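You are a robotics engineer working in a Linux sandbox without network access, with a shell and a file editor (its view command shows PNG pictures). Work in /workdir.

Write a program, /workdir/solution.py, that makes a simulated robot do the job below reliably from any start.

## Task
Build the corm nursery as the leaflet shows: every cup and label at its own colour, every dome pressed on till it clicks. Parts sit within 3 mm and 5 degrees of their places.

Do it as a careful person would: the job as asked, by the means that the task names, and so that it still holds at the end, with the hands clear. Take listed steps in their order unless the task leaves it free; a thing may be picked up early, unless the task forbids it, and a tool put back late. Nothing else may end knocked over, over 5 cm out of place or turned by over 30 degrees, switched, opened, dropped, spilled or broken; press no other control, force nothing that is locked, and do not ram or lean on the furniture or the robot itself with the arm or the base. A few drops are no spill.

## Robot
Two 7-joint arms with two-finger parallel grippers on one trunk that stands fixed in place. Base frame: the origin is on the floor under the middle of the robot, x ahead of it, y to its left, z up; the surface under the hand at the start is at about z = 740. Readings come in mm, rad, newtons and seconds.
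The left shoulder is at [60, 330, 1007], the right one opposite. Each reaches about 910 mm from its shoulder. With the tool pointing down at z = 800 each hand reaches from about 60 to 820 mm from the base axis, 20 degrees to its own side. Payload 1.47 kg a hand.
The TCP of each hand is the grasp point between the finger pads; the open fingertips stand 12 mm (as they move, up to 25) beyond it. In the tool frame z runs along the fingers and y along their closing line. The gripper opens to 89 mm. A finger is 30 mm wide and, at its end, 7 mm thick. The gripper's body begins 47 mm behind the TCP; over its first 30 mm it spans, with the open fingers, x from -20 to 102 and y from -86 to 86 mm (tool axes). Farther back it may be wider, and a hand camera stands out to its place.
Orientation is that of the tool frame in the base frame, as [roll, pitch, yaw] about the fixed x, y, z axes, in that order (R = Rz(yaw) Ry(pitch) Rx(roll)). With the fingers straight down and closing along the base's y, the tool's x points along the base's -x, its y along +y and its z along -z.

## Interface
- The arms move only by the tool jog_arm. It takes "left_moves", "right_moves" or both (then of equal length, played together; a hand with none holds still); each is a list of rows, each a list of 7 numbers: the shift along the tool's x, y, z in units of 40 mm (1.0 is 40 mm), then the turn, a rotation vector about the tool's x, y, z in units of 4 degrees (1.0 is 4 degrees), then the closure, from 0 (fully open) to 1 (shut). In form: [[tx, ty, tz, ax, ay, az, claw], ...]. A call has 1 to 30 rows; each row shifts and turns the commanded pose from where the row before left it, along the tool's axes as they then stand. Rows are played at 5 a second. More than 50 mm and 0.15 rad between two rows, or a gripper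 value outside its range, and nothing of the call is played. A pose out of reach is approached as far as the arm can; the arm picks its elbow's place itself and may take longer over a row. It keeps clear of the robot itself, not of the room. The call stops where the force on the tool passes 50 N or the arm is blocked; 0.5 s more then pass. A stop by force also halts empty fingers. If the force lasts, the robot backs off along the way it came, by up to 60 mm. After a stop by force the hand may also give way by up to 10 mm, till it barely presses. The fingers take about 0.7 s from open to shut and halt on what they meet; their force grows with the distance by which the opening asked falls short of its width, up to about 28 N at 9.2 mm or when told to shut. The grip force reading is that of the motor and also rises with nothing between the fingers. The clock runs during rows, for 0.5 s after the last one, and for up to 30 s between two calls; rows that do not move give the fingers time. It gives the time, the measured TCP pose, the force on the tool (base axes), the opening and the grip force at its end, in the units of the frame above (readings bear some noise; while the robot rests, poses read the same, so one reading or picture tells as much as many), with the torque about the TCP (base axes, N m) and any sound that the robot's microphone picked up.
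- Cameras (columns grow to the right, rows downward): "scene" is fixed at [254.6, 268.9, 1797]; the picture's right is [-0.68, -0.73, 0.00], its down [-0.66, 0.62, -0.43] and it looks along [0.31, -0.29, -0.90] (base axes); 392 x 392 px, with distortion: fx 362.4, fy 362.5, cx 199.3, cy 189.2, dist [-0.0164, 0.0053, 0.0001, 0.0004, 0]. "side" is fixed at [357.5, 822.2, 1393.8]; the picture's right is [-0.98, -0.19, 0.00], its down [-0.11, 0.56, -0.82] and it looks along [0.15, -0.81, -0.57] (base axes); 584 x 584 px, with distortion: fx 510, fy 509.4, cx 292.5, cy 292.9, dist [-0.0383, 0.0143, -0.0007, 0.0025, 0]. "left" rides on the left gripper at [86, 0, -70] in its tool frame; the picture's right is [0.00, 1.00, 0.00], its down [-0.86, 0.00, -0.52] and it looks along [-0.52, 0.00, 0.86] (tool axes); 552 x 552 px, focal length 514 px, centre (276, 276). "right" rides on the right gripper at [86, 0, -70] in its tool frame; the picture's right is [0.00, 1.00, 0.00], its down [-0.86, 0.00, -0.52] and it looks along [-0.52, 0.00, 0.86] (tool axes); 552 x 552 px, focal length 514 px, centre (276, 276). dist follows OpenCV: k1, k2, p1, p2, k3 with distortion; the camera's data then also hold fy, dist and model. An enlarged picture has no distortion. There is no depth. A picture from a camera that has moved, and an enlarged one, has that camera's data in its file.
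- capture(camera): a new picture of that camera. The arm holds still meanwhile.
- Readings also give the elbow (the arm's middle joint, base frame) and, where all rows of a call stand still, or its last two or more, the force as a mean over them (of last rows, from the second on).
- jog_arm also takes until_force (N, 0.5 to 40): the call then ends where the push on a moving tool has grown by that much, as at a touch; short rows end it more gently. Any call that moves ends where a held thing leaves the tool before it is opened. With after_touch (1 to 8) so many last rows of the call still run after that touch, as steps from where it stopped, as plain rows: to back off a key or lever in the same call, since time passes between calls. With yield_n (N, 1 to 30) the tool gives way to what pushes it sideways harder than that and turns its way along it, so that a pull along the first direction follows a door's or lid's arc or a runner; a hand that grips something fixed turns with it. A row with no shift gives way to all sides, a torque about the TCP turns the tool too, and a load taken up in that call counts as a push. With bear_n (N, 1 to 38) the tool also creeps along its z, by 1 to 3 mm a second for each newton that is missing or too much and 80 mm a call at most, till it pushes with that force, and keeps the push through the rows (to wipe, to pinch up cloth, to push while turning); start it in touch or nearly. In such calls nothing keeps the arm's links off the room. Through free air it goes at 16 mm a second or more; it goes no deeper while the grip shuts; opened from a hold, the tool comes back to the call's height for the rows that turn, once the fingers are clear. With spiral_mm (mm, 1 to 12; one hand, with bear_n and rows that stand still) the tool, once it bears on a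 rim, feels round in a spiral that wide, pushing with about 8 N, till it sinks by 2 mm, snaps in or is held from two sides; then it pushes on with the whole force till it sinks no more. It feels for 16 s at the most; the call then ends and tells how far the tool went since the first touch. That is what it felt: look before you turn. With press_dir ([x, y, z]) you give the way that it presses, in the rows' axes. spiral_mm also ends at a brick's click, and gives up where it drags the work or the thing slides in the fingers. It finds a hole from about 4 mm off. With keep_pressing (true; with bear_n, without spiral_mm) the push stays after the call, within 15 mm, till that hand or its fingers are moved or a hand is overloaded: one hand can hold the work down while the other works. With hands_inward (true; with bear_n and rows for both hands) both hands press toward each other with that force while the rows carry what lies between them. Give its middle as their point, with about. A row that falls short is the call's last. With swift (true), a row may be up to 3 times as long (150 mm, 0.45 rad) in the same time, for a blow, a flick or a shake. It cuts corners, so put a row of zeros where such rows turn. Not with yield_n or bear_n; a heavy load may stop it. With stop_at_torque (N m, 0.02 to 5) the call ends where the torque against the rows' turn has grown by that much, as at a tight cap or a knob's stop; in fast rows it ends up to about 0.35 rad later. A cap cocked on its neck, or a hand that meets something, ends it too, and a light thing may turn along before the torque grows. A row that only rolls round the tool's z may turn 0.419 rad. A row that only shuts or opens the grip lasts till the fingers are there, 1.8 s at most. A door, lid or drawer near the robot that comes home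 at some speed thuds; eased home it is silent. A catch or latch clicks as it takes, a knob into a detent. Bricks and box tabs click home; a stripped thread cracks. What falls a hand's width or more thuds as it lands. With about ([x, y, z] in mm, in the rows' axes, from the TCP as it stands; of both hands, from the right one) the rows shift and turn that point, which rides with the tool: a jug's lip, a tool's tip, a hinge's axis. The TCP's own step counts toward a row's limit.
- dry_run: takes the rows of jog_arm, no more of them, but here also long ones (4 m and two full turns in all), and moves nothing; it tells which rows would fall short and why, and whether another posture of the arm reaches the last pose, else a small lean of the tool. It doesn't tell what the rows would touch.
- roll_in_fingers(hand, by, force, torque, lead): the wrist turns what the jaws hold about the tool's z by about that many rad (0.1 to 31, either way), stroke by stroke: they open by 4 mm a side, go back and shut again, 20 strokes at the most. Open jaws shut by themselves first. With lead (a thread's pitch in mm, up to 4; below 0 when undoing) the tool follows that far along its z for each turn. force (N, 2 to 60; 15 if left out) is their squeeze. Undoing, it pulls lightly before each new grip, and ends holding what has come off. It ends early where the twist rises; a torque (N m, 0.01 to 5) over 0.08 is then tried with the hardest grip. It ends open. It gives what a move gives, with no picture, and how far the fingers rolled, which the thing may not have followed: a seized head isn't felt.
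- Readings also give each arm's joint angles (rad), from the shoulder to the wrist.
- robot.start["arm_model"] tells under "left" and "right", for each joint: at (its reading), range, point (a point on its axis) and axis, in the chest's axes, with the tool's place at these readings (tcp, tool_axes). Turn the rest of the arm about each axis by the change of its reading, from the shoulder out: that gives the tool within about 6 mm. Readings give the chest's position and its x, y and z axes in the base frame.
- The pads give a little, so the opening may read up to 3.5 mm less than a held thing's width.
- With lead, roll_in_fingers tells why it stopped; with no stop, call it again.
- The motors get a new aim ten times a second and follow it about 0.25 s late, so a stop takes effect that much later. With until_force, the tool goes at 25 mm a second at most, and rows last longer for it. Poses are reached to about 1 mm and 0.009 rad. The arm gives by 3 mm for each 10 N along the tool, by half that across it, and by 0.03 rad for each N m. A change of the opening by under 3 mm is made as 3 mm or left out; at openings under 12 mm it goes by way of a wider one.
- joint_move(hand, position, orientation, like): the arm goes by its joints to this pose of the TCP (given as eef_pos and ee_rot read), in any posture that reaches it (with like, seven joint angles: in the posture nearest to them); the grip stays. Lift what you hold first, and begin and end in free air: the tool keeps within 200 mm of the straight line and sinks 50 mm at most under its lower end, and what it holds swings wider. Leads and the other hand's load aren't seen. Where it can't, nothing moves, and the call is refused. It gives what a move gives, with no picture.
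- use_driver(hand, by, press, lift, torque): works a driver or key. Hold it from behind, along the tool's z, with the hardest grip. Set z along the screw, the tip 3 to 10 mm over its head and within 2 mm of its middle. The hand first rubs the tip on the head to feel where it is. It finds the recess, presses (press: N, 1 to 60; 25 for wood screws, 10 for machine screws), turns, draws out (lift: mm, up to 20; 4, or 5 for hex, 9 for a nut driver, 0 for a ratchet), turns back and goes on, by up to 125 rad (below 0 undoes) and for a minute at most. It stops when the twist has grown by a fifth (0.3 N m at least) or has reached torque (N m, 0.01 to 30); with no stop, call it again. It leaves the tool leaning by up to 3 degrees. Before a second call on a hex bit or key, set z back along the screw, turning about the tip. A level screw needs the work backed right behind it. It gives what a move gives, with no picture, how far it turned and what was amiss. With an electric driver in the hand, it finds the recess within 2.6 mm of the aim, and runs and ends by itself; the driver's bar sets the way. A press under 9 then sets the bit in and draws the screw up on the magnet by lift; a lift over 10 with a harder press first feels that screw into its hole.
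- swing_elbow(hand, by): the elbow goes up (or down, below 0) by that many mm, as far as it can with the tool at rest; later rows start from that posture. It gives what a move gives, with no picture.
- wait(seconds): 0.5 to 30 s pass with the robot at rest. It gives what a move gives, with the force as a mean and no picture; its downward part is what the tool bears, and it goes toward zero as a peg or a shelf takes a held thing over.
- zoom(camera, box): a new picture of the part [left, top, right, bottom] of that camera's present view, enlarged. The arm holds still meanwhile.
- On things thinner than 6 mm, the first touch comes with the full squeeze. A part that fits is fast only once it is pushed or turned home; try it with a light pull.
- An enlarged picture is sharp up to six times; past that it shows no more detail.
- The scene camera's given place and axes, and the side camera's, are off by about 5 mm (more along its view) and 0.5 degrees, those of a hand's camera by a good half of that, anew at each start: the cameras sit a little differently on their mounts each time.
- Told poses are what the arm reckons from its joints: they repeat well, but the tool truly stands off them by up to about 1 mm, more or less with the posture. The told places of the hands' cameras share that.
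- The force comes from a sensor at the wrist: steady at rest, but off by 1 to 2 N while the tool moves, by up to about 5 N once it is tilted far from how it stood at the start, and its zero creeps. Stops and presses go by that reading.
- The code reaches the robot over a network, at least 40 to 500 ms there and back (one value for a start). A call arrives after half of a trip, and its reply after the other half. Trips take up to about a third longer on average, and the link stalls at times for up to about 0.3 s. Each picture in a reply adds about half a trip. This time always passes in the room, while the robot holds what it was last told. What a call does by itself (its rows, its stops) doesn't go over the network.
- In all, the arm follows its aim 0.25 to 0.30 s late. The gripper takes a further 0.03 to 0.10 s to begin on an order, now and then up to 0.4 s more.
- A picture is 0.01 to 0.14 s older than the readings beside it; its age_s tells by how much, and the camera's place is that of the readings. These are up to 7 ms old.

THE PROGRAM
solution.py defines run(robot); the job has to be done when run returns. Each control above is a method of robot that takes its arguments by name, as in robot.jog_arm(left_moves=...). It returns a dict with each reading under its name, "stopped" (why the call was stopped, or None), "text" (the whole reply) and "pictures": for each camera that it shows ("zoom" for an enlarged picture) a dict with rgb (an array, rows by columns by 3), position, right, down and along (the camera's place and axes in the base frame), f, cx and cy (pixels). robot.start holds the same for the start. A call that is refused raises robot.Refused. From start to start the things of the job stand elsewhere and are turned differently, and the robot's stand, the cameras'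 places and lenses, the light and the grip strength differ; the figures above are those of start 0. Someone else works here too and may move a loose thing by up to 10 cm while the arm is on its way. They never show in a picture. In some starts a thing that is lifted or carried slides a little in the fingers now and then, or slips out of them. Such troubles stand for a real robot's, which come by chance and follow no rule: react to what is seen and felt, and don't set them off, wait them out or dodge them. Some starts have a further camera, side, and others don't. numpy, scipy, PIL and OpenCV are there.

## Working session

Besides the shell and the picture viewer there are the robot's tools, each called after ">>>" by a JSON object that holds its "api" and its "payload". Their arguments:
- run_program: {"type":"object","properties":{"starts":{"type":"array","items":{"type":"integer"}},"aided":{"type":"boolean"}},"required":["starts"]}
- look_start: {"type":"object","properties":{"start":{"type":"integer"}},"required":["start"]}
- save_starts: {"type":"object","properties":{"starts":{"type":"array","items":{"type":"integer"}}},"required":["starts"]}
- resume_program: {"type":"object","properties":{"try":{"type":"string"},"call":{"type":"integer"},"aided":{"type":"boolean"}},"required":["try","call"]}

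Start 0 reads:
t: 0.0
left_eef_pos: [443.5, 132.4, 1064.2]
left_ee_rot: [-3.14, 0.002, 3.142]
left_force: [0.0, 0.0, 0.0]
left_torque: [0.0, 0.0, 0.0]
left_opening: 88.8
left_finger_force: 0.1
left_joint angles: [1.061, -0.192, -0.529, 1.937, -0.098, 1.37, -2.581]
left_elbow: [77.0, 353.1, 1303.2]
right_eef_pos: [492.7, -251.5, 986.5]
right_ee_rot: [3.141, 0.0, -3.141]
right_force: [0.0, 0.0, 0.0]
right_torque: [0.0, 0.0, 0.0]
right_opening: 88.8
right_finger_force: 0.2
right_joint angles: [1.393, -0.276, -1.117, 2.1, -0.267, 1.178, -2.747]
right_elbow: [96.0, -395.3, 1295.0]
chest position: [-0.0, 0.1, 1007.1]
chest axes: [[1.0, 0.0004, 0.0], [-0.0004, 1.0, 0.0], [0.0, 0.0, 1.0]]
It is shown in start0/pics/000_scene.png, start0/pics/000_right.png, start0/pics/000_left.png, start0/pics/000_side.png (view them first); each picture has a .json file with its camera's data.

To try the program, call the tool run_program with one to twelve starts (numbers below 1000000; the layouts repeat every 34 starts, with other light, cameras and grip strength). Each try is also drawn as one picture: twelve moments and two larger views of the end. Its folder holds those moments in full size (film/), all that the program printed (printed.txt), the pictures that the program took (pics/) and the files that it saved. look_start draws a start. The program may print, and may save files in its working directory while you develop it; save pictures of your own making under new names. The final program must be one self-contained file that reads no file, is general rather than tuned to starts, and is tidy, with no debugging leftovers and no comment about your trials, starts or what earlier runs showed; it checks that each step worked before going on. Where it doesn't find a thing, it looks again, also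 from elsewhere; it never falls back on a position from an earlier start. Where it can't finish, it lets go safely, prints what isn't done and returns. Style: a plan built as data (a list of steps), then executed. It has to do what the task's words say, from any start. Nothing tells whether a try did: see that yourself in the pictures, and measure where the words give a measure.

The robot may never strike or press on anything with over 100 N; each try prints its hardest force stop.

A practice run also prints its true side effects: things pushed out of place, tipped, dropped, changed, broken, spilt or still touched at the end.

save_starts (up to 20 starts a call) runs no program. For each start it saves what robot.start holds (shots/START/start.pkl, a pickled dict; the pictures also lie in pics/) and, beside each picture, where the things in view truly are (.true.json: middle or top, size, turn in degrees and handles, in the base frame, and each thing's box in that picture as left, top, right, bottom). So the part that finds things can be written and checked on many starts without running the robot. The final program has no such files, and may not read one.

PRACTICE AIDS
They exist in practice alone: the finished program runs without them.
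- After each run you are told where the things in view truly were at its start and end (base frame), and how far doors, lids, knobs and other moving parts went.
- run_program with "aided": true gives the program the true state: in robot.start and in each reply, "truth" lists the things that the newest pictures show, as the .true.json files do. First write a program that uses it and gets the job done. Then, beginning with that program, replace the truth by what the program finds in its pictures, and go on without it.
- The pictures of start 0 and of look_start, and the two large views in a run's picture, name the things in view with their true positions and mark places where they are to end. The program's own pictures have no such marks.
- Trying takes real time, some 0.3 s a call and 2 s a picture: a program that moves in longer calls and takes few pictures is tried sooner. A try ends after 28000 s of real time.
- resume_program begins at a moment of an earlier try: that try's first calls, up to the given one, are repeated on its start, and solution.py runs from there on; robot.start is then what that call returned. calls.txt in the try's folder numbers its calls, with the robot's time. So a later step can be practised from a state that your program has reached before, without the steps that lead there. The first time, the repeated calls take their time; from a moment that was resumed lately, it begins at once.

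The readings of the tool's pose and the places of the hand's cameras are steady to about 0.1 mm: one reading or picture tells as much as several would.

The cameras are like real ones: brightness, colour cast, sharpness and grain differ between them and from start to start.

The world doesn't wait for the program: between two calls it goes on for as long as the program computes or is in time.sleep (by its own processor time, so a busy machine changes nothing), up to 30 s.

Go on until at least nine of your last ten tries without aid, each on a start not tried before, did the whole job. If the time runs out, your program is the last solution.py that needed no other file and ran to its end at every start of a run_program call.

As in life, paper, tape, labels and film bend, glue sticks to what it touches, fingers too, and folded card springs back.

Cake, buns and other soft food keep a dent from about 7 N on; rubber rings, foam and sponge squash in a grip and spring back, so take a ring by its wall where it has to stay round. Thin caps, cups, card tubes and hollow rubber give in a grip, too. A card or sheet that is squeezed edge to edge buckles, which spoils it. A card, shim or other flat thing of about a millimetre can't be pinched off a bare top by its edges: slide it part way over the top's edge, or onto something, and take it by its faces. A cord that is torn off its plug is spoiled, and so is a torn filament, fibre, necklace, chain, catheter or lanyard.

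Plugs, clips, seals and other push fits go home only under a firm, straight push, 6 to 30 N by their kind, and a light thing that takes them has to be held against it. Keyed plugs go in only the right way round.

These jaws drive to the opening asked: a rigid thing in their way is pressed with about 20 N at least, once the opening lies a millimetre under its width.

```bash
cd /workdir; ls -laR . | head -50; nproc; free -g; python3 -c "import cv2, scipy, numpy; print(cv2.__version__, scipy.__version__, numpy.__version__)"
```

```text
.:
total 16
drwxr-xr-x  4 agent agent 4096 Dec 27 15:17 .
drwxr-xr-x 22 root  root  4096 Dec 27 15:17 ..
drwxr-xr-x  2 agent agent 4096 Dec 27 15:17 pics
drwxr-xr-x  3 agent agent 4096 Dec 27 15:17 start0

./pics:
total 8
drwxr-xr-x 2 agent agent 4096 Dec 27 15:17 .
drwxr-xr-x 4 agent agent 4096 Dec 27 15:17 ..

./start0:
total 12
drwxr-xr-x 3 agent agent 4096 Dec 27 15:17 .
drwxr-xr-x 4 agent agent 4096 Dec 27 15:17 ..
drwxr-xr-x 2 agent agent 4096 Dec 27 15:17 pics

./start0/pics:
total 1448
drwxr-xr-x 2 agent agent   4096 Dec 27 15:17 .
drwxr-xr-x 3 agent agent   4096 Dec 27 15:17 ..
-rw-r--r-- 1 agent agent    193 Jan  1  1970 000_left.json
-rw-r--r-- 1 agent agent 339543 Jan  1  1970 000_left.png
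-rw-r--r-- 1 agent agent    194 Jan  1  1970 000_right.json
-rw-r--r-- 1 agent agent 403855 Jan  1  1970 000_right.png
-rw-r--r-- 1 agent agent    275 Jan  1  1970 000_scene.json
-rw-r--r-- 1 agent agent 240110 Jan  1  1970 000_scene.png
-rw-r--r-- 1 agent agent    276 Jan  1  1970 000_side.json
-rw-r--r-- 1 agent agent 470063 Jan  1  1970 000_side.png
2
               total        used        free      shared  buff/cache   available
Mem:               3           0           3           0           0           3
Swap:              0           0           0
4.12.0 1.16.1 2.3.5
```

View /workdir/start0/pics/000_scene.png

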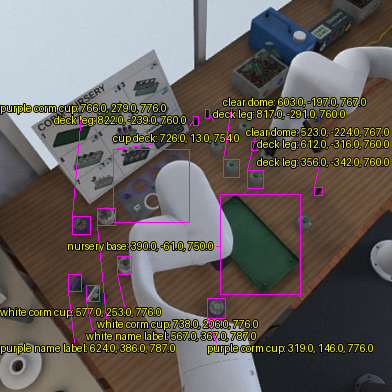

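View /workdir/start0/pics/000_right.png

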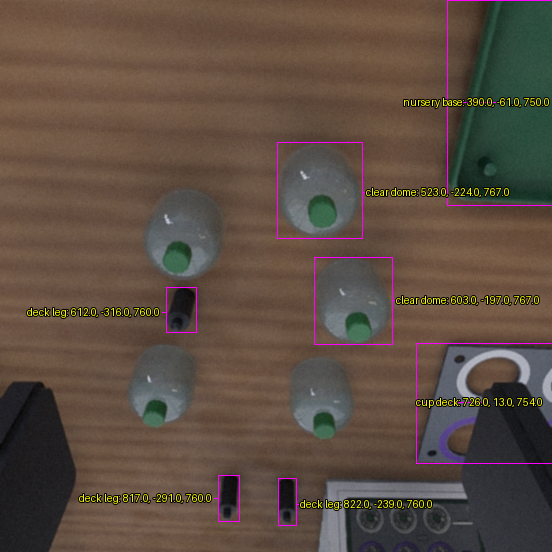

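View /workdir/start0/pics/000_left.png

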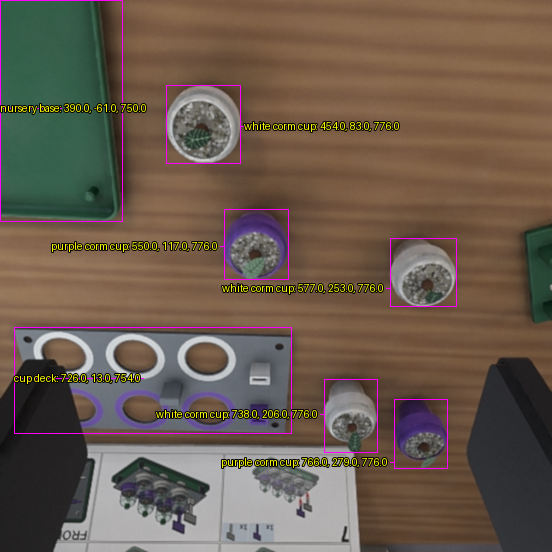

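View /workdir/start0/pics/000_side.png

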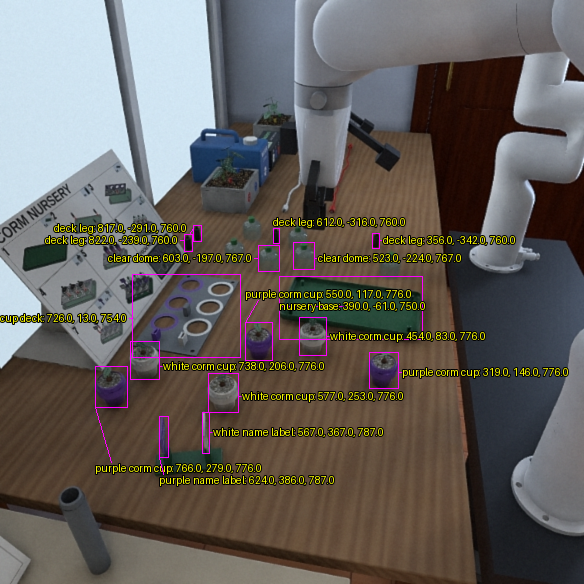

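>>> {"api": "save_starts", "payload": {"starts": [0,1,2,3,4,5,6,7,8,9,10,11,12,13,14,15,16,17,18,19]}}

```text
shots/0: start.pkl, pics/000_scene.true.json, pics/000_right.true.json, pics/000_left.true.json, pics/000_side.true.json
shots/1: start.pkl, pics/000_scene.true.json, pics/000_right.true.json, pics/000_left.true.json, pics/000_side.true.json
shots/2: start.pkl, pics/000_scene.true.json, pics/000_right.true.json, pics/000_left.true.json, pics/000_side.true.json
shots/3: start.pkl, pics/000_scene.true.json, pics/000_right.true.json, pics/000_left.true.json, pics/000_side.true.json
shots/4: start.pkl, pics/000_scene.true.json, pics/000_right.true.json, pics/000_left.true.json, pics/000_side.true.json
shots/5: start.pkl, pics/000_scene.true.json, pics/000_right.true.json, pics/000_left.true.json, pics/000_side.true.json
shots/6: start.pkl, pics/000_scene.true.json, pics/000_right.true.json, pics/000_left.true.json, pics/000_side.true.json
shots/7: start.pkl, pics/000_scene.true.json, pics/000_right.true.json, pics/000_left.true.json, pics/000_side.true.json
shots/8: start.pkl, pics/000_scene.true.json, pics/000_right.true.json, pics/000_left.true.json, pics/000_side.true.json
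shots/9: start.pkl, pics/000_scene.true.json, pics/000_right.true.json, pics/000_left.true.json, pics/000_side.true.json
shots/10: start.pkl, pics/000_scene.true.json, pics/000_right.true.json, pics/000_left.true.json, pics/000_side.true.json
shots/11: start.pkl, pics/000_scene.true.json, pics/000_right.true.json, pics/000_left.true.json, pics/000_side.true.json
shots/12: start.pkl, pics/000_scene.true.json, pics/000_right.true.json, pics/000_left.true.json, pics/000_side.true.json
shots/13: start.pkl, pics/000_scene.true.json, pics/000_right.true.json, pics/000_left.true.json, pics/000_side.true.json
shots/14: start.pkl, pics/000_scene.true.json, pics/000_right.true.json, pics/000_left.true.json, pics/000_side.true.json
shots/15: start.pkl, pics/000_scene.true.json, pics/000_right.true.json, pics/000_left.true.json, pics/000_side.true.json
shots/16: start.pkl, pics/000_scene.true.json, pics/000_right.true.json, pics/000_left.true.json, pics/000_side.true.json
shots/17: start.pkl, pics/000_scene.true.json, pics/000_right.true.json, pics/000_left.true.json, pics/000_side.true.json
shots/18: start.pkl, pics/000_scene.true.json, pics/000_right.true.json, pics/000_left.true.json, pics/000_side.true.json
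shots/19: start.pkl, pics/000_scene.true.json, pics/000_right.true.json, pics/000_left.true.json, pics/000_side.true.json
```

```bash
cd /workdir; cat start0/pics/*.json; ls -R shots | head -40
```

```text
{"position": [356.5, 132.3, 1134.7], "right": [0.0009, 1.0, -0.0001], "down": [0.8549, -0.0006, 0.519], "along": [0.519, -0.0005, -0.8549], "f": 513.8, "cx": 276.0, "cy": 276.0, "age_s": 0.039}{"position": [407.9, -252.0, 1057.9], "right": [0.0004, 1.0, 0.0004], "down": [0.8555, -0.0005, 0.5178], "along": [0.5178, 0.0002, -0.8555], "f": 513.8, "cx": 276.0, "cy": 276.0, "age_s": 0.024}{"position": [254.6, 268.9, 1797.0], "right": [-0.6822, -0.7311, 0.0], "down": [-0.6604, 0.6162, -0.4291], "along": [0.3137, -0.2927, -0.9033], "f": 362.4, "cx": 199.3, "cy": 189.2, "fy": 362.5, "dist": [-0.0164, 0.0053, 0.0001, 0.0004, 0], "model": "radial", "age_s": 0.096}{"position": [357.5, 822.2, 1393.8], "right": [-0.9825, -0.1865, 0.0], "down": [-0.1062, 0.5594, -0.8221], "along": [0.1533, -0.8077, -0.5694], "f": 510.0, "cx": 292.5, "cy": 292.9, "fy": 509.4, "dist": [-0.0383, 0.0143, -0.0007, 0.0025, 0], "model": "radial", "age_s": 0.099}shots:
0
1
10
11
12
13
14
15
16
17
18
19
2
3
4
5
6
7
8
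9

shots/0:
pics
start.pkl

shots/0/pics:
000_left.json
000_left.png
000_left.true.json
000_right.json
000_right.png
000_right.true.json
000_scene.json
000_scene.png
000_scene.true.json
000_side.json
000_side.png
000_side.true.json
```

>>> {"api": "save_starts", "payload": {"starts": [20,21,22,23,24,25,26,27,28,29,30,31,32,33]}}

```text
shots/20: start.pkl, pics/000_scene.true.json, pics/000_right.true.json, pics/000_left.true.json, pics/000_side.true.json
shots/21: start.pkl, pics/000_scene.true.json, pics/000_right.true.json, pics/000_left.true.json, pics/000_side.true.json
shots/22: start.pkl, pics/000_scene.true.json, pics/000_right.true.json, pics/000_left.true.json, pics/000_side.true.json
shots/23: start.pkl, pics/000_scene.true.json, pics/000_right.true.json, pics/000_left.true.json, pics/000_side.true.json
shots/24: start.pkl, pics/000_scene.true.json, pics/000_right.true.json, pics/000_left.true.json, pics/000_side.true.json
shots/25: start.pkl, pics/000_scene.true.json, pics/000_right.true.json, pics/000_left.true.json, pics/000_side.true.json
shots/26: start.pkl, pics/000_scene.true.json, pics/000_right.true.json, pics/000_left.true.json, pics/000_side.true.json
shots/27: start.pkl, pics/000_scene.true.json, pics/000_right.true.json, pics/000_left.true.json, pics/000_side.true.json
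shots/28: start.pkl, pics/000_scene.true.json, pics/000_right.true.json, pics/000_left.true.json, pics/000_side.true.json
shots/29: start.pkl, pics/000_scene.true.json, pics/000_right.true.json, pics/000_left.true.json, pics/000_side.true.json
shots/30: start.pkl, pics/000_scene.true.json, pics/000_right.true.json, pics/000_left.true.json, pics/000_side.true.json
shots/31: start.pkl, pics/000_scene.true.json, pics/000_right.true.json, pics/000_left.true.json, pics/000_side.true.json
shots/32: start.pkl, pics/000_scene.true.json, pics/000_right.true.json, pics/000_left.true.json, pics/000_side.true.json
shots/33: start.pkl, pics/000_scene.true.json, pics/000_right.true.json, pics/000_left.true.json, pics/000_side.true.json
```

```bash
cd /workdir; for f in shots/0/pics/*.true.json; do echo $f; cat $f; echo; done; python3 -c "
import pickle
s=pickle.load(open('shots/0/start.pkl','rb'))
for k,v in s.items():
    if k!='pictures': print(k, v)
print(s['pictures'].keys()); print({k:v for k,v in s['pictures']['scene'].items() if k!='rgb'})
"
```

```text
shots/0/pics/000_left.true.json
{"time_s": 0.0, "things": [{"name": "nursery base", "centre": [390.0, -61.0, 750.0], "size": [284.0, 150.0, 20.0], "yaw": -3.0, "tilt": 0, "foot_top_z": [740.0, 760.0], "box": [0, 0, 122, 221]}, {"name": "deck leg", "centre": [612.0, -316.0, 760.0], "size": [16.0, 16.0, 40.0], "yaw": 52.0, "tilt": 0, "foot_top_z": [740.0, 780.0]}, {"name": "deck leg", "centre": [356.0, -342.0, 760.0], "size": [16.0, 16.0, 40.0], "yaw": -97.0, "tilt": 0, "foot_top_z": [740.0, 780.0]}, {"name": "deck leg", "centre": [817.0, -291.0, 760.0], "size": [16.0, 16.0, 40.0], "yaw": -166.0, "tilt": 0, "foot_top_z": [740.0, 780.0]}, {"name": "deck leg", "centre": [822.0, -239.0, 760.0], "size": [16.0, 16.0, 40.0], "yaw": 107.0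, "tilt": 0, "foot_top_z": [740.0, 780.0]}, {"name": "cup deck", "centre": [726.0, 13.0, 754.0], "size": [264.0, 132.0, 28.0], "yaw": -92.0, "tilt": 0, "foot_top_z": [740.0, 768.0], "handles": [[726.0, 28.0, 758.0]], "box": [14, 327, 291, 433]}, {"name": "white corm cup", "centre": [454.0, 83.0, 776.0], "size": [50.0, 50.0, 72.0], "yaw": 91.0, "tilt": 0, "foot_top_z": [740.0, 812.0], "box": [166, 85, 240, 163]}, {"name": "white corm cup", "centre": [577.0, 253.0, 776.0], "size": [50.0, 50.0, 72.0], "yaw": 0.0, "tilt": 0, "foot_top_z": [740.0, 812.0], "box": [390, 238, 456, 306]}, {"name": "white corm cup", "centre": [738.0, 206.0, 776.0], "size": [50.0, 50.0, 72.0], "yaw": 178.0, "tilt": 0, "foot_top_z": [740.0, 812.0], "box": [324, 379, 377, 452]}, {"name": "white name label", "centre": [567.0, 367.0, 787.0], "size": [44.0, 3.0, 78.0], "yaw": -72.0, "tilt": 0, "foot_top_z": [748.0, 826.0]}, {"name": "purple corm cup", "centre": [319.0, 146.0, 776.0], "size": [50.0, 50.0, 72.0], "yaw": -56.0, "tilt": 0, "foot_top_z": [740.0, 812.0]}, {"name": "purple corm cup", "centre": [550.0, 117.0, 776.0], "size": [50.0, 50.0, 72.0], "yaw": 125.0, "tilt": 0, "foot_top_z": [740.0, 812.0], "box": [224, 209, 288, 279]}, {"name": "purple corm cup", "centre": [766.0, 279.0, 776.0], "size": [50.0, 50.0, 72.0], "yaw": 82.0, "tilt": 0, "foot_top_z": [740.0, 812.0], "box": [394, 399, 447, 468]}, {"name": "purple name label", "centre": [624.0, 386.0, 787.0], "size": [44.0, 3.0, 78.0], "yaw": -72.0, "tilt": 0, "foot_top_z": [748.0, 826.0]}, {"name": "clear dome", "centre": [523.0, -224.0, 767.0], "size": [50.0, 50.0, 55.0], "yaw": -16.0, "tilt": 0, "foot_top_z": [740.0, 795.0]}, {"name": "clear dome", "centre": [603.0, -197.0, 767.0], "size": [50.0, 50.0, 55.0], "yaw": 91.0, "tilt": 0, "foot_top_z":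 [740.0, 795.0]}]}
shots/0/pics/000_right.true.json
{"time_s": 0.0, "things": [{"name": "nursery base", "centre": [390.0, -61.0, 750.0], "size": [284.0, 150.0, 20.0], "yaw": -3.0, "tilt": 0, "foot_top_z": [740.0, 760.0], "box": [447, 0, 552, 205]}, {"name": "deck leg", "centre": [612.0, -316.0, 760.0], "size": [16.0, 16.0, 40.0], "yaw": 52.0, "tilt": 0, "foot_top_z": [740.0, 780.0], "box": [166, 287, 196, 332]}, {"name": "deck leg", "centre": [356.0, -342.0, 760.0], "size": [16.0, 16.0, 40.0], "yaw": -97.0, "tilt": 0, "foot_top_z": [740.0, 780.0]}, {"name": "deck leg", "centre": [817.0, -291.0, 760.0], "size": [16.0, 16.0, 40.0], "yaw": -166.0, "tilt": 0, "foot_top_z": [740.0, 780.0], "box": [218, 475, 239, 521]}, {"name": "deck leg", "centre": [822.0, -239.0, 760.0], "size": [16.0, 16.0, 40.0], "yaw": 107.0, "tilt": 0, "foot_top_z": [740.0, 780.0], "box": [278, 478, 296, 525]}, {"name": "cup deck", "centre": [726.0, 13.0, 754.0], "size": [264.0, 132.0, 28.0], "yaw": -92.0, "tilt": 0, "foot_top_z": [740.0, 768.0], "handles": [[726.0, 28.0, 758.0]], "box": [416, 343, 552, 463]}, {"name": "white corm cup", "centre": [454.0, 83.0, 776.0], "size": [50.0, 50.0, 72.0], "yaw": 91.0, "tilt": 0, "foot_top_z": [740.0, 812.0]}, {"name": "white corm cup", "centre": [577.0, 253.0, 776.0], "size": [50.0, 50.0, 72.0], "yaw": 0.0, "tilt": 0, "foot_top_z": [740.0, 812.0]}, {"name": "white corm cup", "centre": [738.0, 206.0, 776.0], "size": [50.0, 50.0, 72.0], "yaw": 178.0, "tilt": 0, "foot_top_z": [740.0, 812.0]}, {"name": "white name label", "centre": [567.0, 367.0, 787.0], "size": [44.0, 3.0, 78.0], "yaw": -72.0, "tilt": 0, "foot_top_z": [748.0, 826.0]}, {"name": "purple corm cup", "centre": [319.0, 146.0, 776.0], "size": [50.0, 50.0, 72.0], "yaw": -56.0, "tilt": 0, "foot_top_z": [740.0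, 812.0]}, {"name": "purple corm cup", "centre": [550.0, 117.0, 776.0], "size": [50.0, 50.0, 72.0], "yaw": 125.0, "tilt": 0, "foot_top_z": [740.0, 812.0]}, {"name": "purple corm cup", "centre": [766.0, 279.0, 776.0], "size": [50.0, 50.0, 72.0], "yaw": 82.0, "tilt": 0, "foot_top_z": [740.0, 812.0]}, {"name": "purple name label", "centre": [624.0, 386.0, 787.0], "size": [44.0, 3.0, 78.0], "yaw": -72.0, "tilt": 0, "foot_top_z": [748.0, 826.0]}, {"name": "clear dome", "centre": [523.0, -224.0, 767.0], "size": [50.0, 50.0, 55.0], "yaw": -16.0, "tilt": 0, "foot_top_z": [740.0, 795.0], "box": [277, 142, 362, 238]}, {"name": "clear dome", "centre": [603.0, -197.0, 767.0], "size": [50.0, 50.0, 55.0], "yaw": 91.0, "tilt": 0, "foot_top_z": [740.0, 795.0], "box": [314, 257, 392, 344]}]}
shots/0/pics/000_scene.true.json
{"time_s": 0.0, "things": [{"name": "nursery base", "centre": [390.0, -61.0, 750.0], "size": [284.0, 150.0, 20.0], "yaw": -3.0, "tilt": 0, "foot_top_z": [740.0, 760.0], "box": [220, 194, 300, 294]}, {"name": "deck leg", "centre": [612.0, -316.0, 760.0], "size": [16.0, 16.0, 40.0], "yaw": 52.0, "tilt": 0, "foot_top_z": [740.0, 780.0], "box": [251, 141, 257, 150]}, {"name": "deck leg", "centre": [356.0, -342.0, 760.0], "size": [16.0, 16.0, 40.0], "yaw": -97.0, "tilt": 0, "foot_top_z": [740.0, 780.0], "box": [314, 187, 322, 195]}, {"name": "deck leg", "centre": [817.0, -291.0, 760.0], "size": [16.0, 16.0, 40.0], "yaw": -166.0, "tilt": 0, "foot_top_z": [740.0, 780.0], "box": [205, 109, 209, 118]}, {"name": "deck leg", "centre": [822.0, -239.0, 760.0], "size": [16.0, 16.0, 40.0], "yaw": 107.0, "tilt": 0, "foot_top_z": [740.0, 780.0], "box": [193, 116, 198, 125]}, {"name": "cup deck", "centre": [726.0, 13.0, 754.0], "size": [264.0, 132.0, 28.0], "yaw": -92.0, "tilt": 0, "foot_top_z":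 [740.0, 768.0], "handles": [[726.0, 28.0, 758.0]], "box": [113, 149, 189, 222]}, {"name": "white corm cup", "centre": [454.0, 83.0, 776.0], "size": [50.0, 50.0, 72.0], "yaw": 91.0, "tilt": 0, "foot_top_z": [740.0, 812.0]}, {"name": "white corm cup", "centre": [577.0, 253.0, 776.0], "size": [50.0, 50.0, 72.0], "yaw": 0.0, "tilt": 0, "foot_top_z": [740.0, 812.0], "box": [117, 256, 131, 274]}, {"name": "white corm cup", "centre": [738.0, 206.0, 776.0], "size": [50.0, 50.0, 72.0], "yaw": 178.0, "tilt": 0, "foot_top_z": [740.0, 812.0], "box": [97, 208, 115, 225]}, {"name": "white name label", "centre": [567.0, 367.0, 787.0], "size": [44.0, 3.0, 78.0], "yaw": -72.0, "tilt": 0, "foot_top_z": [748.0, 826.0], "box": [86, 285, 99, 301]}, {"name": "purple corm cup", "centre": [319.0, 146.0, 776.0], "size": [50.0, 50.0, 72.0], "yaw": -56.0, "tilt": 0, "foot_top_z": [740.0, 812.0], "box": [207, 298, 225, 318]}, {"name": "purple corm cup", "centre": [550.0, 117.0, 776.0], "size": [50.0, 50.0, 72.0], "yaw": 125.0, "tilt": 0, "foot_top_z": [740.0, 812.0]}, {"name": "purple corm cup", "centre": [766.0, 279.0, 776.0], "size": [50.0, 50.0, 72.0], "yaw": 82.0, "tilt": 0, "foot_top_z": [740.0, 812.0], "box": [72, 216, 90, 234]}, {"name": "purple name label", "centre": [624.0, 386.0, 787.0], "size": [44.0, 3.0, 78.0], "yaw": -72.0, "tilt": 0, "foot_top_z": [748.0, 826.0], "box": [68, 274, 81, 291]}, {"name": "clear dome", "centre": [523.0, -224.0, 767.0], "size": [50.0, 50.0, 55.0], "yaw": -16.0, "tilt": 0, "foot_top_z": [740.0, 795.0], "box": [247, 170, 263, 188]}, {"name": "clear dome", "centre": [603.0, -197.0, 767.0], "size": [50.0, 50.0, 55.0], "yaw": 91.0, "tilt": 0, "foot_top_z": [740.0, 795.0], "box": [223, 159, 239, 177]}]}
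shots/0/pics/000_side.true.json
{"time_s": 0.0, "things": [{"name": "nursery base", "centre": [390.0, -61.0, 750.0], "size": [284.0, 150.0, 20.0], "yaw": -3.0, "tilt": 0, "foot_top_z": [740.0, 760.0], "box": [279, 276, 422, 339]}, {"name": "deck leg", "centre": [612.0, -316.0, 760.0], "size": [16.0, 16.0, 40.0], "yaw": 52.0, "tilt": 0, "foot_top_z": [740.0, 780.0], "box": [273, 228, 279, 243]}, {"name": "deck leg", "centre": [356.0, -342.0, 760.0], "size": [16.0, 16.0, 40.0], "yaw": -97.0, "tilt": 0, "foot_top_z": [740.0, 780.0], "box": [372, 233, 379, 248]}, {"name": "deck leg", "centre": [817.0, -291.0, 760.0], "size": [16.0, 16.0, 40.0], "yaw": -166.0, "tilt": 0, "foot_top_z": [740.0, 780.0], "box": [193, 225, 201, 241]}, {"name": "deck leg", "centre": [822.0, -239.0, 760.0], "size": [16.0, 16.0, 40.0], "yaw": 107.0, "tilt": 0, "foot_top_z": [740.0, 780.0], "box": [184, 234, 192, 251]}, {"name": "cup deck", "centre": [726.0, 13.0, 754.0], "size": [264.0, 132.0, 28.0], "yaw": -92.0, "tilt": 0, "foot_top_z": [740.0, 768.0], "handles": [[726.0, 28.0, 758.0]], "box": [132, 274, 240, 357]}, {"name": "white corm cup", "centre": [454.0, 83.0, 776.0], "size": [50.0, 50.0, 72.0], "yaw": 91.0, "tilt": 0, "foot_top_z": [740.0, 812.0], "box": [299, 317, 326, 355]}, {"name": "white corm cup", "centre": [577.0, 253.0, 776.0], "size": [50.0, 50.0, 72.0], "yaw": 0.0, "tilt": 0, "foot_top_z": [740.0, 812.0], "box": [208, 373, 238, 412]}, {"name": "white corm cup", "centre": [738.0, 206.0, 776.0], "size": [50.0, 50.0, 72.0], "yaw": 178.0, "tilt": 0, "foot_top_z": [740.0, 812.0], "box": [130, 341, 159, 379]}, {"name": "white name label", "centre": [567.0, 367.0, 787.0], "size": [44.0, 3.0, 78.0], "yaw": -72.0, "tilt": 0, "foot_top_z": [748.0, 826.0], "box": [202, 412, 209, 453]}, {"name":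 "purple corm cup", "centre": [319.0, 146.0, 776.0], "size": [50.0, 50.0, 72.0], "yaw": -56.0, "tilt": 0, "foot_top_z": [740.0, 812.0], "box": [369, 352, 398, 388]}, {"name": "purple corm cup", "centre": [550.0, 117.0, 776.0], "size": [50.0, 50.0, 72.0], "yaw": 125.0, "tilt": 0, "foot_top_z": [740.0, 812.0], "box": [245, 322, 272, 360]}, {"name": "purple corm cup", "centre": [766.0, 279.0, 776.0], "size": [50.0, 50.0, 72.0], "yaw": 82.0, "tilt": 0, "foot_top_z": [740.0, 812.0], "box": [95, 366, 127, 407]}, {"name": "purple name label", "centre": [624.0, 386.0, 787.0], "size": [44.0, 3.0, 78.0], "yaw": -72.0, "tilt": 0, "foot_top_z": [748.0, 826.0], "box": [159, 416, 168, 457]}, {"name": "clear dome", "centre": [523.0, -224.0, 767.0], "size": [50.0, 50.0, 55.0], "yaw": -16.0, "tilt": 0, "foot_top_z": [740.0, 795.0], "box": [293, 242, 314, 269]}, {"name": "clear dome", "centre": [603.0, -197.0, 767.0], "size": [50.0, 50.0, 55.0], "yaw": 91.0, "tilt": 0, "foot_top_z": [740.0, 795.0], "box": [258, 245, 279, 271]}]}
stopped None
text t: 0.0
left_eef_pos: [443.5, 132.4, 1064.2]
left_ee_rot: [-3.14, 0.002, 3.142]
left_force: [0.0, 0.0, 0.0]
left_torque: [0.0, 0.0, 0.0]
left_opening: 88.8
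left_finger_force: 0.1
left_joint angles: [1.061, -0.192, -0.529, 1.937, -0.098, 1.37, -2.581]
left_elbow: [77.0, 353.1, 1303.2]
right_eef_pos: [492.7, -251.5, 986.5]
right_ee_rot: [3.141, 0.0, -3.141]
right_force: [0.0, 0.0, 0.0]
right_torque: [0.0, 0.0, 0.0]
right_opening: 88.8
right_finger_force: 0.2
right_joint angles: [1.393, -0.276, -1.117, 2.1, -0.267, 1.178, -2.747]
right_elbow: [96.0, -395.3, 1295.0]
chest position: [-0.0, 0.1, 1007.1]
chest axes: [[1.0, 0.0004, 0.0], [-0.0004, 1.0, 0.0], [0.0, 0.0, 1.0]]
t 0.0
left_eef_pos [443.5, 132.4, 1064.2]
left_ee_rot [-3.14, 0.002, 3.142]
left_force [0.0, 0.0, 0.0]
left_torque [0.0, 0.0, 0.0]
left_opening 88.8
left_finger_force 0.1
left_joint angles [1.061, -0.192, -0.529, 1.937, -0.098, 1.37, -2.581]
left_elbow [77.0, 353.1, 1303.2]
right_eef_pos [492.7, -251.5, 986.5]
right_ee_rot [3.141, 0.0, -3.141]
right_force [0.0, 0.0, 0.0]
right_torque [0.0, 0.0, 0.0]
right_opening 88.8
right_finger_force 0.2
right_joint angles [1.393, -0.276, -1.117, 2.1, -0.267, 1.178, -2.747]
right_elbow [96.0, -395.3, 1295.0]
chest position [-0.0, 0.1, 1007.1]
chest axes [[1.0, 0.0004, 0.0], [-0.0004, 1.0, 0.0], [0.0, 0.0, 1.0]]
arm_model {'left': {'at': [1.06064, -0.19199, -0.52814, 1.93749, -0.09791, 1.37008, -2.58169], 'range': [[-3.05433, 3.05433], [-2.02458, 2.05949], [-3.05433, 3.05433], [-0.05236, 3.15905], [-3.05433, 3.05433], [-1.65806, 3.10669], [-3.05433, 3.05433]], 'point': [[60.0, 330.0, 0.0], [60.0, 330.0, 0.0], [32.7, 378.8, 287.6], [77.5, 352.9, 296.3], [378.9, 172.8, 304.0], [378.9, 172.8, 304.0], [443.4, 132.4, 207.1]], 'axis': [[0.0, 0.0, -1.0], [0.8727, 0.4883, 0.0], [0.0932, -0.1665, -0.9816], [0.5123, 0.8534, -0.0961], [-0.8304, 0.5208, 0.1981], [0.5312, 0.8472, -0.0003], [-0.0009, 0.0009, 1.0]], 'slides': [False, False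, False, False, False, False, False], 'tcp': [443.5, 132.2, 57.3], 'tool_axes': [[-1.0, 0.0002, -0.0009], [0.0002, 1.0, -0.0009], [0.0009, -0.0009, -1.0]]}, 'right': {'at': [1.39242, -0.27489, -1.11684, 2.09928, -0.26738, 1.17897, -2.7468], 'range': [[-3.05433, 3.05433], [-2.02458, 2.05949], [-3.05433, 3.05433], [-0.05236, 3.15905], [-3.05433, 3.05433], [-1.65806, 3.10669], [-3.05433, 3.05433]], 'point': [[60.0, -330.0, 0.0], [60.0, -330.0, 0.0], [45.9, -408.3, 282.0], [96.3, -394.8, 288.2], [422.6, -280.9, 226.3], [422.6, -280.9, 226.3], [492.7, -251.7, 129.3]], 'axis': [[0.0, 0.0, 1.0], [-0.9841, 0.1774, 0.0], [-0.0482, -0.2672, 0.9624], [-0.2781, 0.9291, 0.244], [0.8528, 0.3557, -0.3825], [-0.385, 0.9229, -0.0001], [-0.0005, -0.0004, -1.0]], 'slides': [False, False, False, False, False, False, False], 'tcp': [492.6, -251.7, -20.5], 'tool_axes': [[-1.0, -0.0004, 0.0005], [-0.0004, 1.0, -0.0004], [-0.0005, -0.0004, -1.0]]}}
dict_keys(['scene', 'right', 'left', 'side'])
{'position': array([ 254.6,  268.9, 1797. ]), 'right': array([-0.6822, -0.7311,  0.    ]), 'down': array([-0.6604,  0.6162, -0.4291]), 'along': array([ 0.3137, -0.2927, -0.9033]), 'f': 362.4, 'cx': 199.3, 'cy': 189.2, 'fy': 362.5, 'dist': array([-0.0164,  0.0053,  0.0001,  0.0004,  0.    ]), 'model': 'radial', 'age_s': 0.096}
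```

```bash
cd /workdir; mkdir -p tmp dev; cat > dev/sheet.py <<'E'
import cv2, numpy as np, sys
def sheet(files, out, cols, size=None, labels=None):
    ims=[]
    for i,f in enumerate(files):
        im=cv2.imread(f) if isinstance(f,str) else f
        if im is None: im=np.zeros((100,100,3),np.uint8)
        if size: im=cv2.resize(im,(size,size) if np.isscalar(size) else size,interpolation=cv2.INTER_AREA if im.shape[0]>(size if np.isscalar(size) else size[1]) else cv2.INTER_CUBIC)
        im=im.copy()
        if labels: cv2.putText(im,str(labels[i]),(4,16),0,0.5,(0,255,255),1)
        ims.append(im)
    while len(ims)%cols: ims.append(np.zeros_like(ims[0]))
    cv2.imwrite(out,np.vstack([np.hstack(ims[i:i+cols]) for i in range(0,len(ims),cols)]))
E
python3 -c "
import sys; sys.path.insert(0,'dev')
from sheet import *
sheet([f'shots/{i}/pics/000_scene.png' for i in range(12)],'tmp/a.png',4,392,list(range(12)))
sheet([f'shots/{i}/pics/000_side.png' for i in range(12)],'tmp/b.png',4,440,list(range(12)))
"
python3 - <<'E'
import json,pickle
for i in range(34):
    th={}
    for c in ['scene','left','right','side']:
        try: t=json.load(open(f'/workdir/shots/{i}/pics/000_{c}.true.json'))['things']
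        except: continue
        for x in t: th[(x['name'],tuple(x['centre']))]=x
    s=pickle.load(open(f'/workdir/shots/{i}/start.pkl','rb'))
    print(i,len(th),list(s['pictures']),s['left_eef_pos'],s['right_eef_pos'], s['chest position'])
    print('    ', '; '.join(f"{x['name'].split()[0][:2]+x['name'].split()[-1]} {x['centre'][0]:.0f},{x['centre'][1]:.0f}"+(f",z{x['foot_top_z'][0]:.0f}" if 'base' in x['name'] else '')+(f" y{x['yaw']:.0f}" if x['name'].split()[-1] in('base','deck','label') else '') for x in th.values()))
E
```

```text
0 16 ['scene', 'right', 'left', 'side'] [443.5, 132.4, 1064.2] [492.7, -251.5, 986.5] [-0.0, 0.1, 1007.1]
     nubase 390,-61,z740 y-3; deleg 612,-316; deleg 356,-342; deleg 817,-291; deleg 822,-239; cudeck 726,13 y-92; whcup 454,83; whcup 577,253; whcup 738,206; whlabel 567,367 y-72; pucup 319,146; pucup 550,117; pucup 766,279; pulabel 624,386 y-72; cldome 523,-224; cldome 603,-197
1 16 ['scene', 'right', 'left', 'side'] [570.0, 322.0, 980.8] [629.6, -208.8, 982.4] [0.0, -0.1, 1007.0]
     nubase 514,64,z740 y164; deleg 523,-145; deleg 478,-301; deleg 790,-305; deleg 673,-98; cudeck 772,50 y-90; whcup 465,261; whcup 725,341; whcup 740,250; whlabel 602,412 y-92; pucup 558,264; pucup 662,252; pucup 841,357; pulabel 662,410 y-92; cldome 582,-109; cldome 617,-189
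2 16 ['scene', 'right', 'left', 'side'] [444.6, 128.4, 998.3] [391.4, -246.8, 1082.0] [-0.0, -0.1, 1007.0]
     nubase 426,-103,z740 y174; deleg 763,-300; deleg 718,-445; deleg 668,-373; deleg 408,-321; cudeck 713,-55 y-92; whcup 540,58; whcup 439,142; whcup 720,166; whlabel 498,333 y-66; pucup 492,245; pucup 634,132; pucup 806,193; pulabel 553,357 y-66; cldome 488,-242; cldome 603,-255
3 16 ['scene', 'right', 'left', 'side'] [475.3, 243.6, 987.7] [483.6, -252.3, 977.7] [0.1, 0.1, 1007.1]
     nubase 425,-10,z740 y86; deleg 706,-259; deleg 465,-231; deleg 390,-214; deleg 713,-344; cudeck 712,-12 y-90; whcup 509,194; whcup 628,262; whcup 751,191; whlabel 592,419 y-102; pucup 407,278; pucup 669,174; pucup 744,273; pulabel 651,407 y-102; cldome 541,-207; cldome 625,-208
4 16 ['scene', 'right', 'left', 'side'] [459.7, 237.6, 983.0] [503.2, -259.4, 997.8] [-0.0, 0.0, 1007.1]
     nubase 520,-10,z740 y-89; deleg 334,-82; deleg 687,-282; deleg 608,-293; deleg 348,-308; cudeck 699,-21 y-84; whcup 478,186; whcup 596,327; whcup 749,211; whlabel 606,391 y-79; pucup 500,295; pucup 640,199; pucup 705,304; pulabel 665,402 y-79; cldome 500,-210; cldome 619,-231
5 16 ['scene', 'right', 'left', 'side'] [376.8, 106.1, 1085.0] [456.2, -197.5, 1003.7] [-0.1, -0.0, 1007.0]
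     nubase 594,-54,z740 y-87; deleg 413,-208; deleg 844,-280; deleg 354,-370; deleg 438,-153; cudeck 767,-52 y-90; whcup 394,-5; whcup 622,256; whcup 795,152; whlabel 579,344 y-83; pucup 436,218; pucup 643,163; pucup 775,269; pulabel 639,351 y-83; cldome 579,-334; cldome 665,-268
6 16 ['scene', 'right', 'left', 'side'] [548.6, 363.7, 1022.3] [536.4, -96.0, 993.3] [0.2, -0.1, 1006.8]
     nubase 603,106,z740 y-90; deleg 643,-277; deleg 581,-279; deleg 500,-202; deleg 357,-261; cudeck 772,100 y-90; whcup 450,259; whcup 629,396; whcup 748,283; whlabel 603,490 y-104; pucup 462,337; pucup 631,307; pucup 802,387; pulabel 661,475 y-104; cldome 426,68; cldome 638,-88
7 16 ['scene', 'right', 'left', 'side'] [400.6, 231.3, 1035.7] [434.6, -161.5, 1059.2] [-0.0, 0.1, 1007.1]
     nubase 602,3,z740 y-89; deleg 813,-294; deleg 601,-308; deleg 344,-168; deleg 745,-214; cudeck 772,0 y-90; whcup 456,108; whcup 501,198; whcup 756,204; whlabel 596,417 y-83; pucup 529,338; pucup 667,199; pucup 704,324; pulabel 656,424 y-83; cldome 445,-157; cldome 578,-218
8 16 ['scene', 'right', 'left', 'side'] [420.5, 193.2, 1008.2] [349.0, -607.1, 1001.9] [-0.0, 0.1, 1007.1]
     nubase 550,0,z740 y-90; deleg 781,-272; deleg 502,-379; deleg 645,-291; deleg 752,-370; cudeck 722,0 y-90; whcup 351,107; whcup 528,312; whcup 692,184; whlabel 427,394 y-53; pucup 395,230; pucup 593,215; pucup 703,321; pulabel 475,430 y-53; cldome 356,-111; cldome 646,-209
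9 16 ['scene', 'right', 'left', 'side'] [438.1, 148.6, 1061.7] [366.0, -138.8, 1076.9] [-0.1, -0.2, 1006.9]
     nubase 441,-21,z740 y162; deleg 436,-252; deleg 476,-367; deleg 732,-286; deleg 543,-325; cudeck 686,-2 y-89; whcup 516,174; whcup 683,309; whcup 696,214; whlabel 405,372 y-84; pucup 517,287; pucup 614,210; pucup 778,294; pulabel 465,379 y-84; cldome 517,-214; cldome 604,-192
10 16 ['scene', 'right', 'left', 'side'] [426.1, 179.7, 1061.9] [595.4, -298.2, 994.2] [-0.1, 0.0, 1007.2]
     nubase 470,-42,z740 y180; deleg 428,-292; deleg 492,-298; deleg 469,-351; deleg 458,-236; cudeck 772,-50 y-90; whcup 384,115; whcup 531,183; whcup 770,179; whlabel 627,335 y-81; pucup 473,316; pucup 551,96; pucup 693,180; pulabel 687,345 y-81; cldome 569,-235; cldome 662,-252
11 16 ['scene', 'right', 'left', 'side'] [431.7, 166.0, 1060.2] [427.1, -179.4, 1055.7] [-0.1, 0.1, 1007.0]
     nubase 433,-64,z740 y178; deleg 629,-297; deleg 644,-212; deleg 401,-279; deleg 738,-370; cudeck 722,0 y-90; whcup 482,158; whcup 595,343; whcup 682,250; whlabel 487,416 y-84; pucup 387,229; pucup 561,205; pucup 832,333; pulabel 547,423 y-84; cldome 472,-239; cldome 583,-197
12 16 ['scene', 'right', 'left', 'side'] [373.2, 116.1, 1079.2] [427.0, -179.2, 1024.8] [0.1, -0.0, 1006.8]
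     nubase 556,-16,z740 y-90; deleg 562,-326; deleg 429,-147; deleg 590,-385; deleg 846,-347; cudeck 722,0 y-90; whcup 386,145; whcup 643,303; whcup 746,208; whlabel 471,414 y-122; pucup 407,216; pucup 516,238; pucup 786,305; pulabel 522,383 y-122; cldome 376,-210; cldome 645,-224
13 16 ['scene', 'right', 'left', 'side'] [379.5, 97.5, 1076.4] [383.0, -259.9, 1060.7] [0.0, 0.1, 1006.9]
     nubase 537,-111,z740 y-92; deleg 741,-493; deleg 359,-392; deleg 674,-503; deleg 739,-266; cudeck 722,-100 y-90; whcup 361,69; whcup 549,155; whcup 638,82; whlabel 551,293 y-82; pucup 457,238; pucup 489,82; pucup 709,213; pulabel 610,302 y-82; cldome 528,-298; cldome 613,-315
14 16 ['scene', 'right', 'left', 'side'] [471.0, 199.3, 982.5] [366.4, -138.3, 1075.1] [0.1, 0.3, 1006.9]
     nubase 469,44,z740 y-152; deleg 777,-216; deleg 516,-215; deleg 425,-344; deleg 790,-152; cudeck 721,62 y-87; whcup 489,226; whcup 607,340; whcup 685,263; whlabel 491,462 y-96; pucup 392,328; pucup 581,238; pucup 727,371; pulabel 551,456 y-96; cldome 499,-153; cldome 600,-145
15 16 ['scene', 'right', 'left', 'side'] [433.8, 161.5, 1023.6] [447.5, -271.8, 1029.0] [-0.0, 0.1, 1007.0]
     nubase 544,-88,z740 y-95; deleg 674,-275; deleg 657,-334; deleg 774,-487; deleg 420,-215; cudeck 722,-100 y-90; whcup 391,72; whcup 630,181; whcup 754,113; whlabel 538,301 y-83; pucup 513,143; pucup 594,105; pucup 738,235; pulabel 598,307 y-83; cldome 503,-298; cldome 590,-302
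16 16 ['scene', 'right', 'left', 'side'] [404.9, 224.3, 1056.8] [438.1, -148.5, 1049.8] [0.0, 0.1, 1006.8]
     nubase 448,86,z740 y58; deleg 830,-145; deleg 671,-307; deleg 660,-265; deleg 854,-269; cudeck 719,66 y-86; whcup 446,307; whcup 655,372; whcup 756,309; whlabel 607,447 y-71; pucup 457,426; pucup 665,275; pucup 754,435; pulabel 664,467 y-71; cldome 518,-125; cldome 619,-139
17 16 ['scene', 'right', 'left', 'side'] [540.5, 315.0, 1026.9] [450.4, -106.6, 1033.6] [-0.0, 0.0, 1006.9]
     nubase 542,93,z740 y-93; deleg 430,-101; deleg 810,-223; deleg 430,-152; deleg 804,-183; cudeck 709,107 y-88; whcup 516,289; whcup 626,402; whcup 721,310; whlabel 460,486 y-117; pucup 405,292; pucup 630,320; pucup 674,510; pulabel 513,458 y-117; cldome 524,-191; cldome 556,-101
18 16 ['scene', 'right', 'left', 'side'] [390.6, 248.3, 1052.0] [379.3, -97.5, 1073.7] [-0.1, 0.3, 1007.1]
     nubase 403,4,z740 y-170; deleg 326,-179; deleg 729,-353; deleg 407,-220; deleg 405,-134; cudeck 706,43 y-96; whcup 372,255; whcup 455,240; whcup 686,238; whlabel 603,449 y-83; pucup 418,380; pucup 571,177; pucup 771,345; pulabel 663,457 y-83; cldome 512,-161; cldome 604,-155
19 16 ['scene', 'right', 'left', 'side'] [393.1, 243.4, 1086.9] [386.2, -67.1, 1071.4] [0.1, 0.2, 1006.9]
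     nubase 451,111,z740 y179; deleg 436,-6; deleg 543,-13; deleg 562,-298; deleg 293,-136; cudeck 722,50 y-90; whcup 468,255; whcup 605,337; whcup 706,277; whlabel 439,455 y-114; pucup 449,343; pucup 575,244; pucup 621,423; pulabel 494,431 y-114; cldome 509,-102; cldome 595,-61
20 16 ['scene', 'right', 'left', 'side'] [414.4, 206.8, 1060.1] [458.4, -201.2, 1010.9] [0.0, 0.1, 1007.0]
     nubase 534,-6,z740 y-94; deleg 447,-251; deleg 394,-131; deleg 660,-407; deleg 734,-282; cudeck 723,21 y-89; whcup 443,196; whcup 618,299; whcup 797,263; whlabel 456,374 y-77; pucup 525,281; pucup 700,210; pucup 712,286; pulabel 515,387 y-77; cldome 526,-205; cldome 611,-208
21 16 ['scene', 'right', 'left', 'side'] [433.4, 162.5, 1007.4] [427.2, -177.9, 1004.3] [0.2, -0.0, 1007.0]
     nubase 552,6,z740 y-91; deleg 427,-355; deleg 649,-378; deleg 718,-242; deleg 677,-297; cudeck 722,0 y-90; whcup 396,48; whcup 596,304; whcup 696,194; whlabel 443,352 y-75; pucup 408,247; pucup 597,211; pucup 687,340; pulabel 501,368 y-75; cldome 348,-85; cldome 545,-193
22 16 ['scene', 'right', 'left', 'side'] [434.1, 160.3, 1047.0] [416.5, -202.3, 1021.1] [-0.1, 0.0, 1006.8]
     nubase 550,0,z740 y-90; deleg 389,-161; deleg 489,-342; deleg 531,-337; deleg 683,-263; cudeck 722,0 y-90; whcup 395,146; whcup 520,254; whcup 696,227; whlabel 551,383 y-78; pucup 416,299; pucup 611,232; pucup 715,361; pulabel 609,396 y-78; cldome 463,-234; cldome 595,-190
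23 16 ['scene', 'right', 'left', 'side'] [420.7, 192.2, 1024.1] [442.8, -134.6, 1014.5] [0.1, 0.1, 1007.1]
     nubase 536,-5,z740 y-81; deleg 761,-220; deleg 414,-187; deleg 377,-317; deleg 774,-171; cudeck 722,0 y-90; whcup 421,211; whcup 574,286; whcup 730,193; whlabel 541,424 y-109; pucup 481,331; pucup 525,207; pucup 802,280; pulabel 598,405 y-109; cldome 517,-236; cldome 605,-209
24 16 ['scene', 'right', 'left', 'side'] [371.4, 276.4, 1086.3] [437.3, -151.1, 1028.0] [-0.1, -0.1, 1007.0]
     nubase 477,135,z740 y179; deleg 487,-187; deleg 542,-247; deleg 818,-269; deleg 442,-311; cudeck 722,100 y-90; whcup 461,277; whcup 546,344; whcup 757,351; whlabel 554,492 y-84; pucup 378,304; pucup 666,322; pucup 837,385; pulabel 613,498 y-84; cldome 482,-79; cldome 595,-38
25 16 ['scene', 'right', 'left', 'side'] [434.9, 156.6, 1022.5] [462.8, -187.0, 984.9] [0.1, 0.0, 1007.0]
     nubase 551,-4,z740 y-92; deleg 539,-302; deleg 408,-119; deleg 875,-286; deleg 670,-222; cudeck 722,0 y-90; whcup 502,202; whcup 741,381; whcup 707,181; whlabel 434,383 y-62; pucup 613,309; pucup 618,220; pucup 716,293; pulabel 487,411 y-62; cldome 538,-237; cldome 610,-232
26 16 ['scene', 'right', 'left', 'side'] [414.4, 206.3, 1031.2] [440.6, -142.1, 1065.1] [-0.1, -0.1, 1007.0]
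     nubase 481,25,z740 y-160; deleg 494,-257; deleg 744,-228; deleg 873,-267; deleg 443,-220; cudeck 722,0 y-90; whcup 563,192; whcup 668,339; whcup 732,255; whlabel 439,393 y-103; pucup 485,297; pucup 595,273; pucup 827,365; pulabel 498,380 y-103; cldome 363,-175; cldome 580,-156
27 16 ['scene', 'right', 'left', 'side'] [451.8, 102.3, 1052.4] [576.6, -293.9, 999.4] [-0.1, 0.1, 1006.9]
     nubase 515,-121,z740 y-27; deleg 433,-371; deleg 803,-471; deleg 797,-293; deleg 606,-492; cudeck 779,-100 y-89; whcup 496,77; whcup 655,187; whcup 775,143; whlabel 578,315 y-96; pucup 526,183; pucup 629,105; pucup 720,294; pulabel 638,309 y-96; cldome 496,-329; cldome 592,-317
28 16 ['scene', 'right', 'left', 'side'] [459.9, 255.9, 1009.4] [447.5, -116.2, 1014.4] [0.1, -0.1, 1006.9]
     nubase 386,87,z740 y161; deleg 511,-93; deleg 502,-149; deleg 559,-187; deleg 496,-239; cudeck 695,78 y-78; whcup 468,269; whcup 605,387; whcup 763,342; whlabel 550,493 y-117; pucup 424,392; pucup 612,273; pucup 713,413; pulabel 604,465 y-117; cldome 428,-94; cldome 606,-112
29 16 ['scene', 'right', 'left', 'side'] [378.0, 267.7, 1080.2] [441.4, -139.6, 1061.3] [0.0, -0.0, 1006.9]
     nubase 484,85,z740 y-17; deleg 336,-230; deleg 701,-93; deleg 537,-176; deleg 733,-157; cudeck 763,83 y-94; whcup 484,317; whcup 643,394; whcup 685,308; whlabel 544,479 y-74; pucup 565,406; pucup 572,285; pucup 786,323; pulabel 601,495 y-74; cldome 452,-114; cldome 541,-89
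30 16 ['scene', 'right', 'left', 'side'] [425.7, 181.9, 1050.3] [440.6, -144.9, 1061.0] [0.2, 0.1, 1007.0]
     nubase 522,-3,z740 y-89; deleg 383,-79; deleg 574,-191; deleg 429,-300; deleg 754,-256; cudeck 713,-11 y-93; whcup 366,164; whcup 642,298; whcup 745,178; whlabel 458,362 y-67; pucup 426,246; pucup 664,181; pucup 731,308; pulabel 513,386 y-67; cldome 377,-219; cldome 496,-222
31 16 ['scene', 'right', 'left', 'side'] [443.3, 298.1, 1038.4] [437.4, -151.5, 1015.0] [0.0, 0.1, 1007.1]
     nubase 461,113,z740 y95; deleg 738,-69; deleg 520,-174; deleg 785,-210; deleg 557,-207; cudeck 722,100 y-90; whcup 599,186; whcup 625,385; whcup 697,304; whlabel 430,468 y-67; pucup 387,317; pucup 623,305; pucup 749,382; pulabel 485,491 y-67; cldome 497,-112; cldome 621,-95
32 16 ['scene', 'right', 'left', 'side'] [448.5, 112.5, 1044.4] [478.4, -313.9, 1007.7] [-0.0, -0.2, 1007.0]
     nubase 563,-111,z740 y-89; deleg 422,-402; deleg 399,-312; deleg 714,-333; deleg 361,-179; cudeck 722,-100 y-90; whcup 394,-20; whcup 626,247; whcup 695,107; whlabel 462,249 y-88; pucup 497,79; pucup 574,101; pucup 726,206; pulabel 522,251 y-88; cldome 386,-243; cldome 568,-309
33 16 ['scene', 'right', 'left', 'side'] [563.9, 230.9, 982.0] [411.0, -213.3, 1071.3] [0.1, -0.2, 1006.8]
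     nubase 551,-46,z740 y-90; deleg 364,-237; deleg 469,-243; deleg 355,-132; deleg 579,-297; cudeck 720,-45 y-92; whcup 387,142; whcup 561,224; whcup 756,151; whlabel 521,363 y-92; pucup 339,249; pucup 645,158; pucup 751,278; pulabel 581,361 y-92; cldome 522,-246; cldome 599,-239
```

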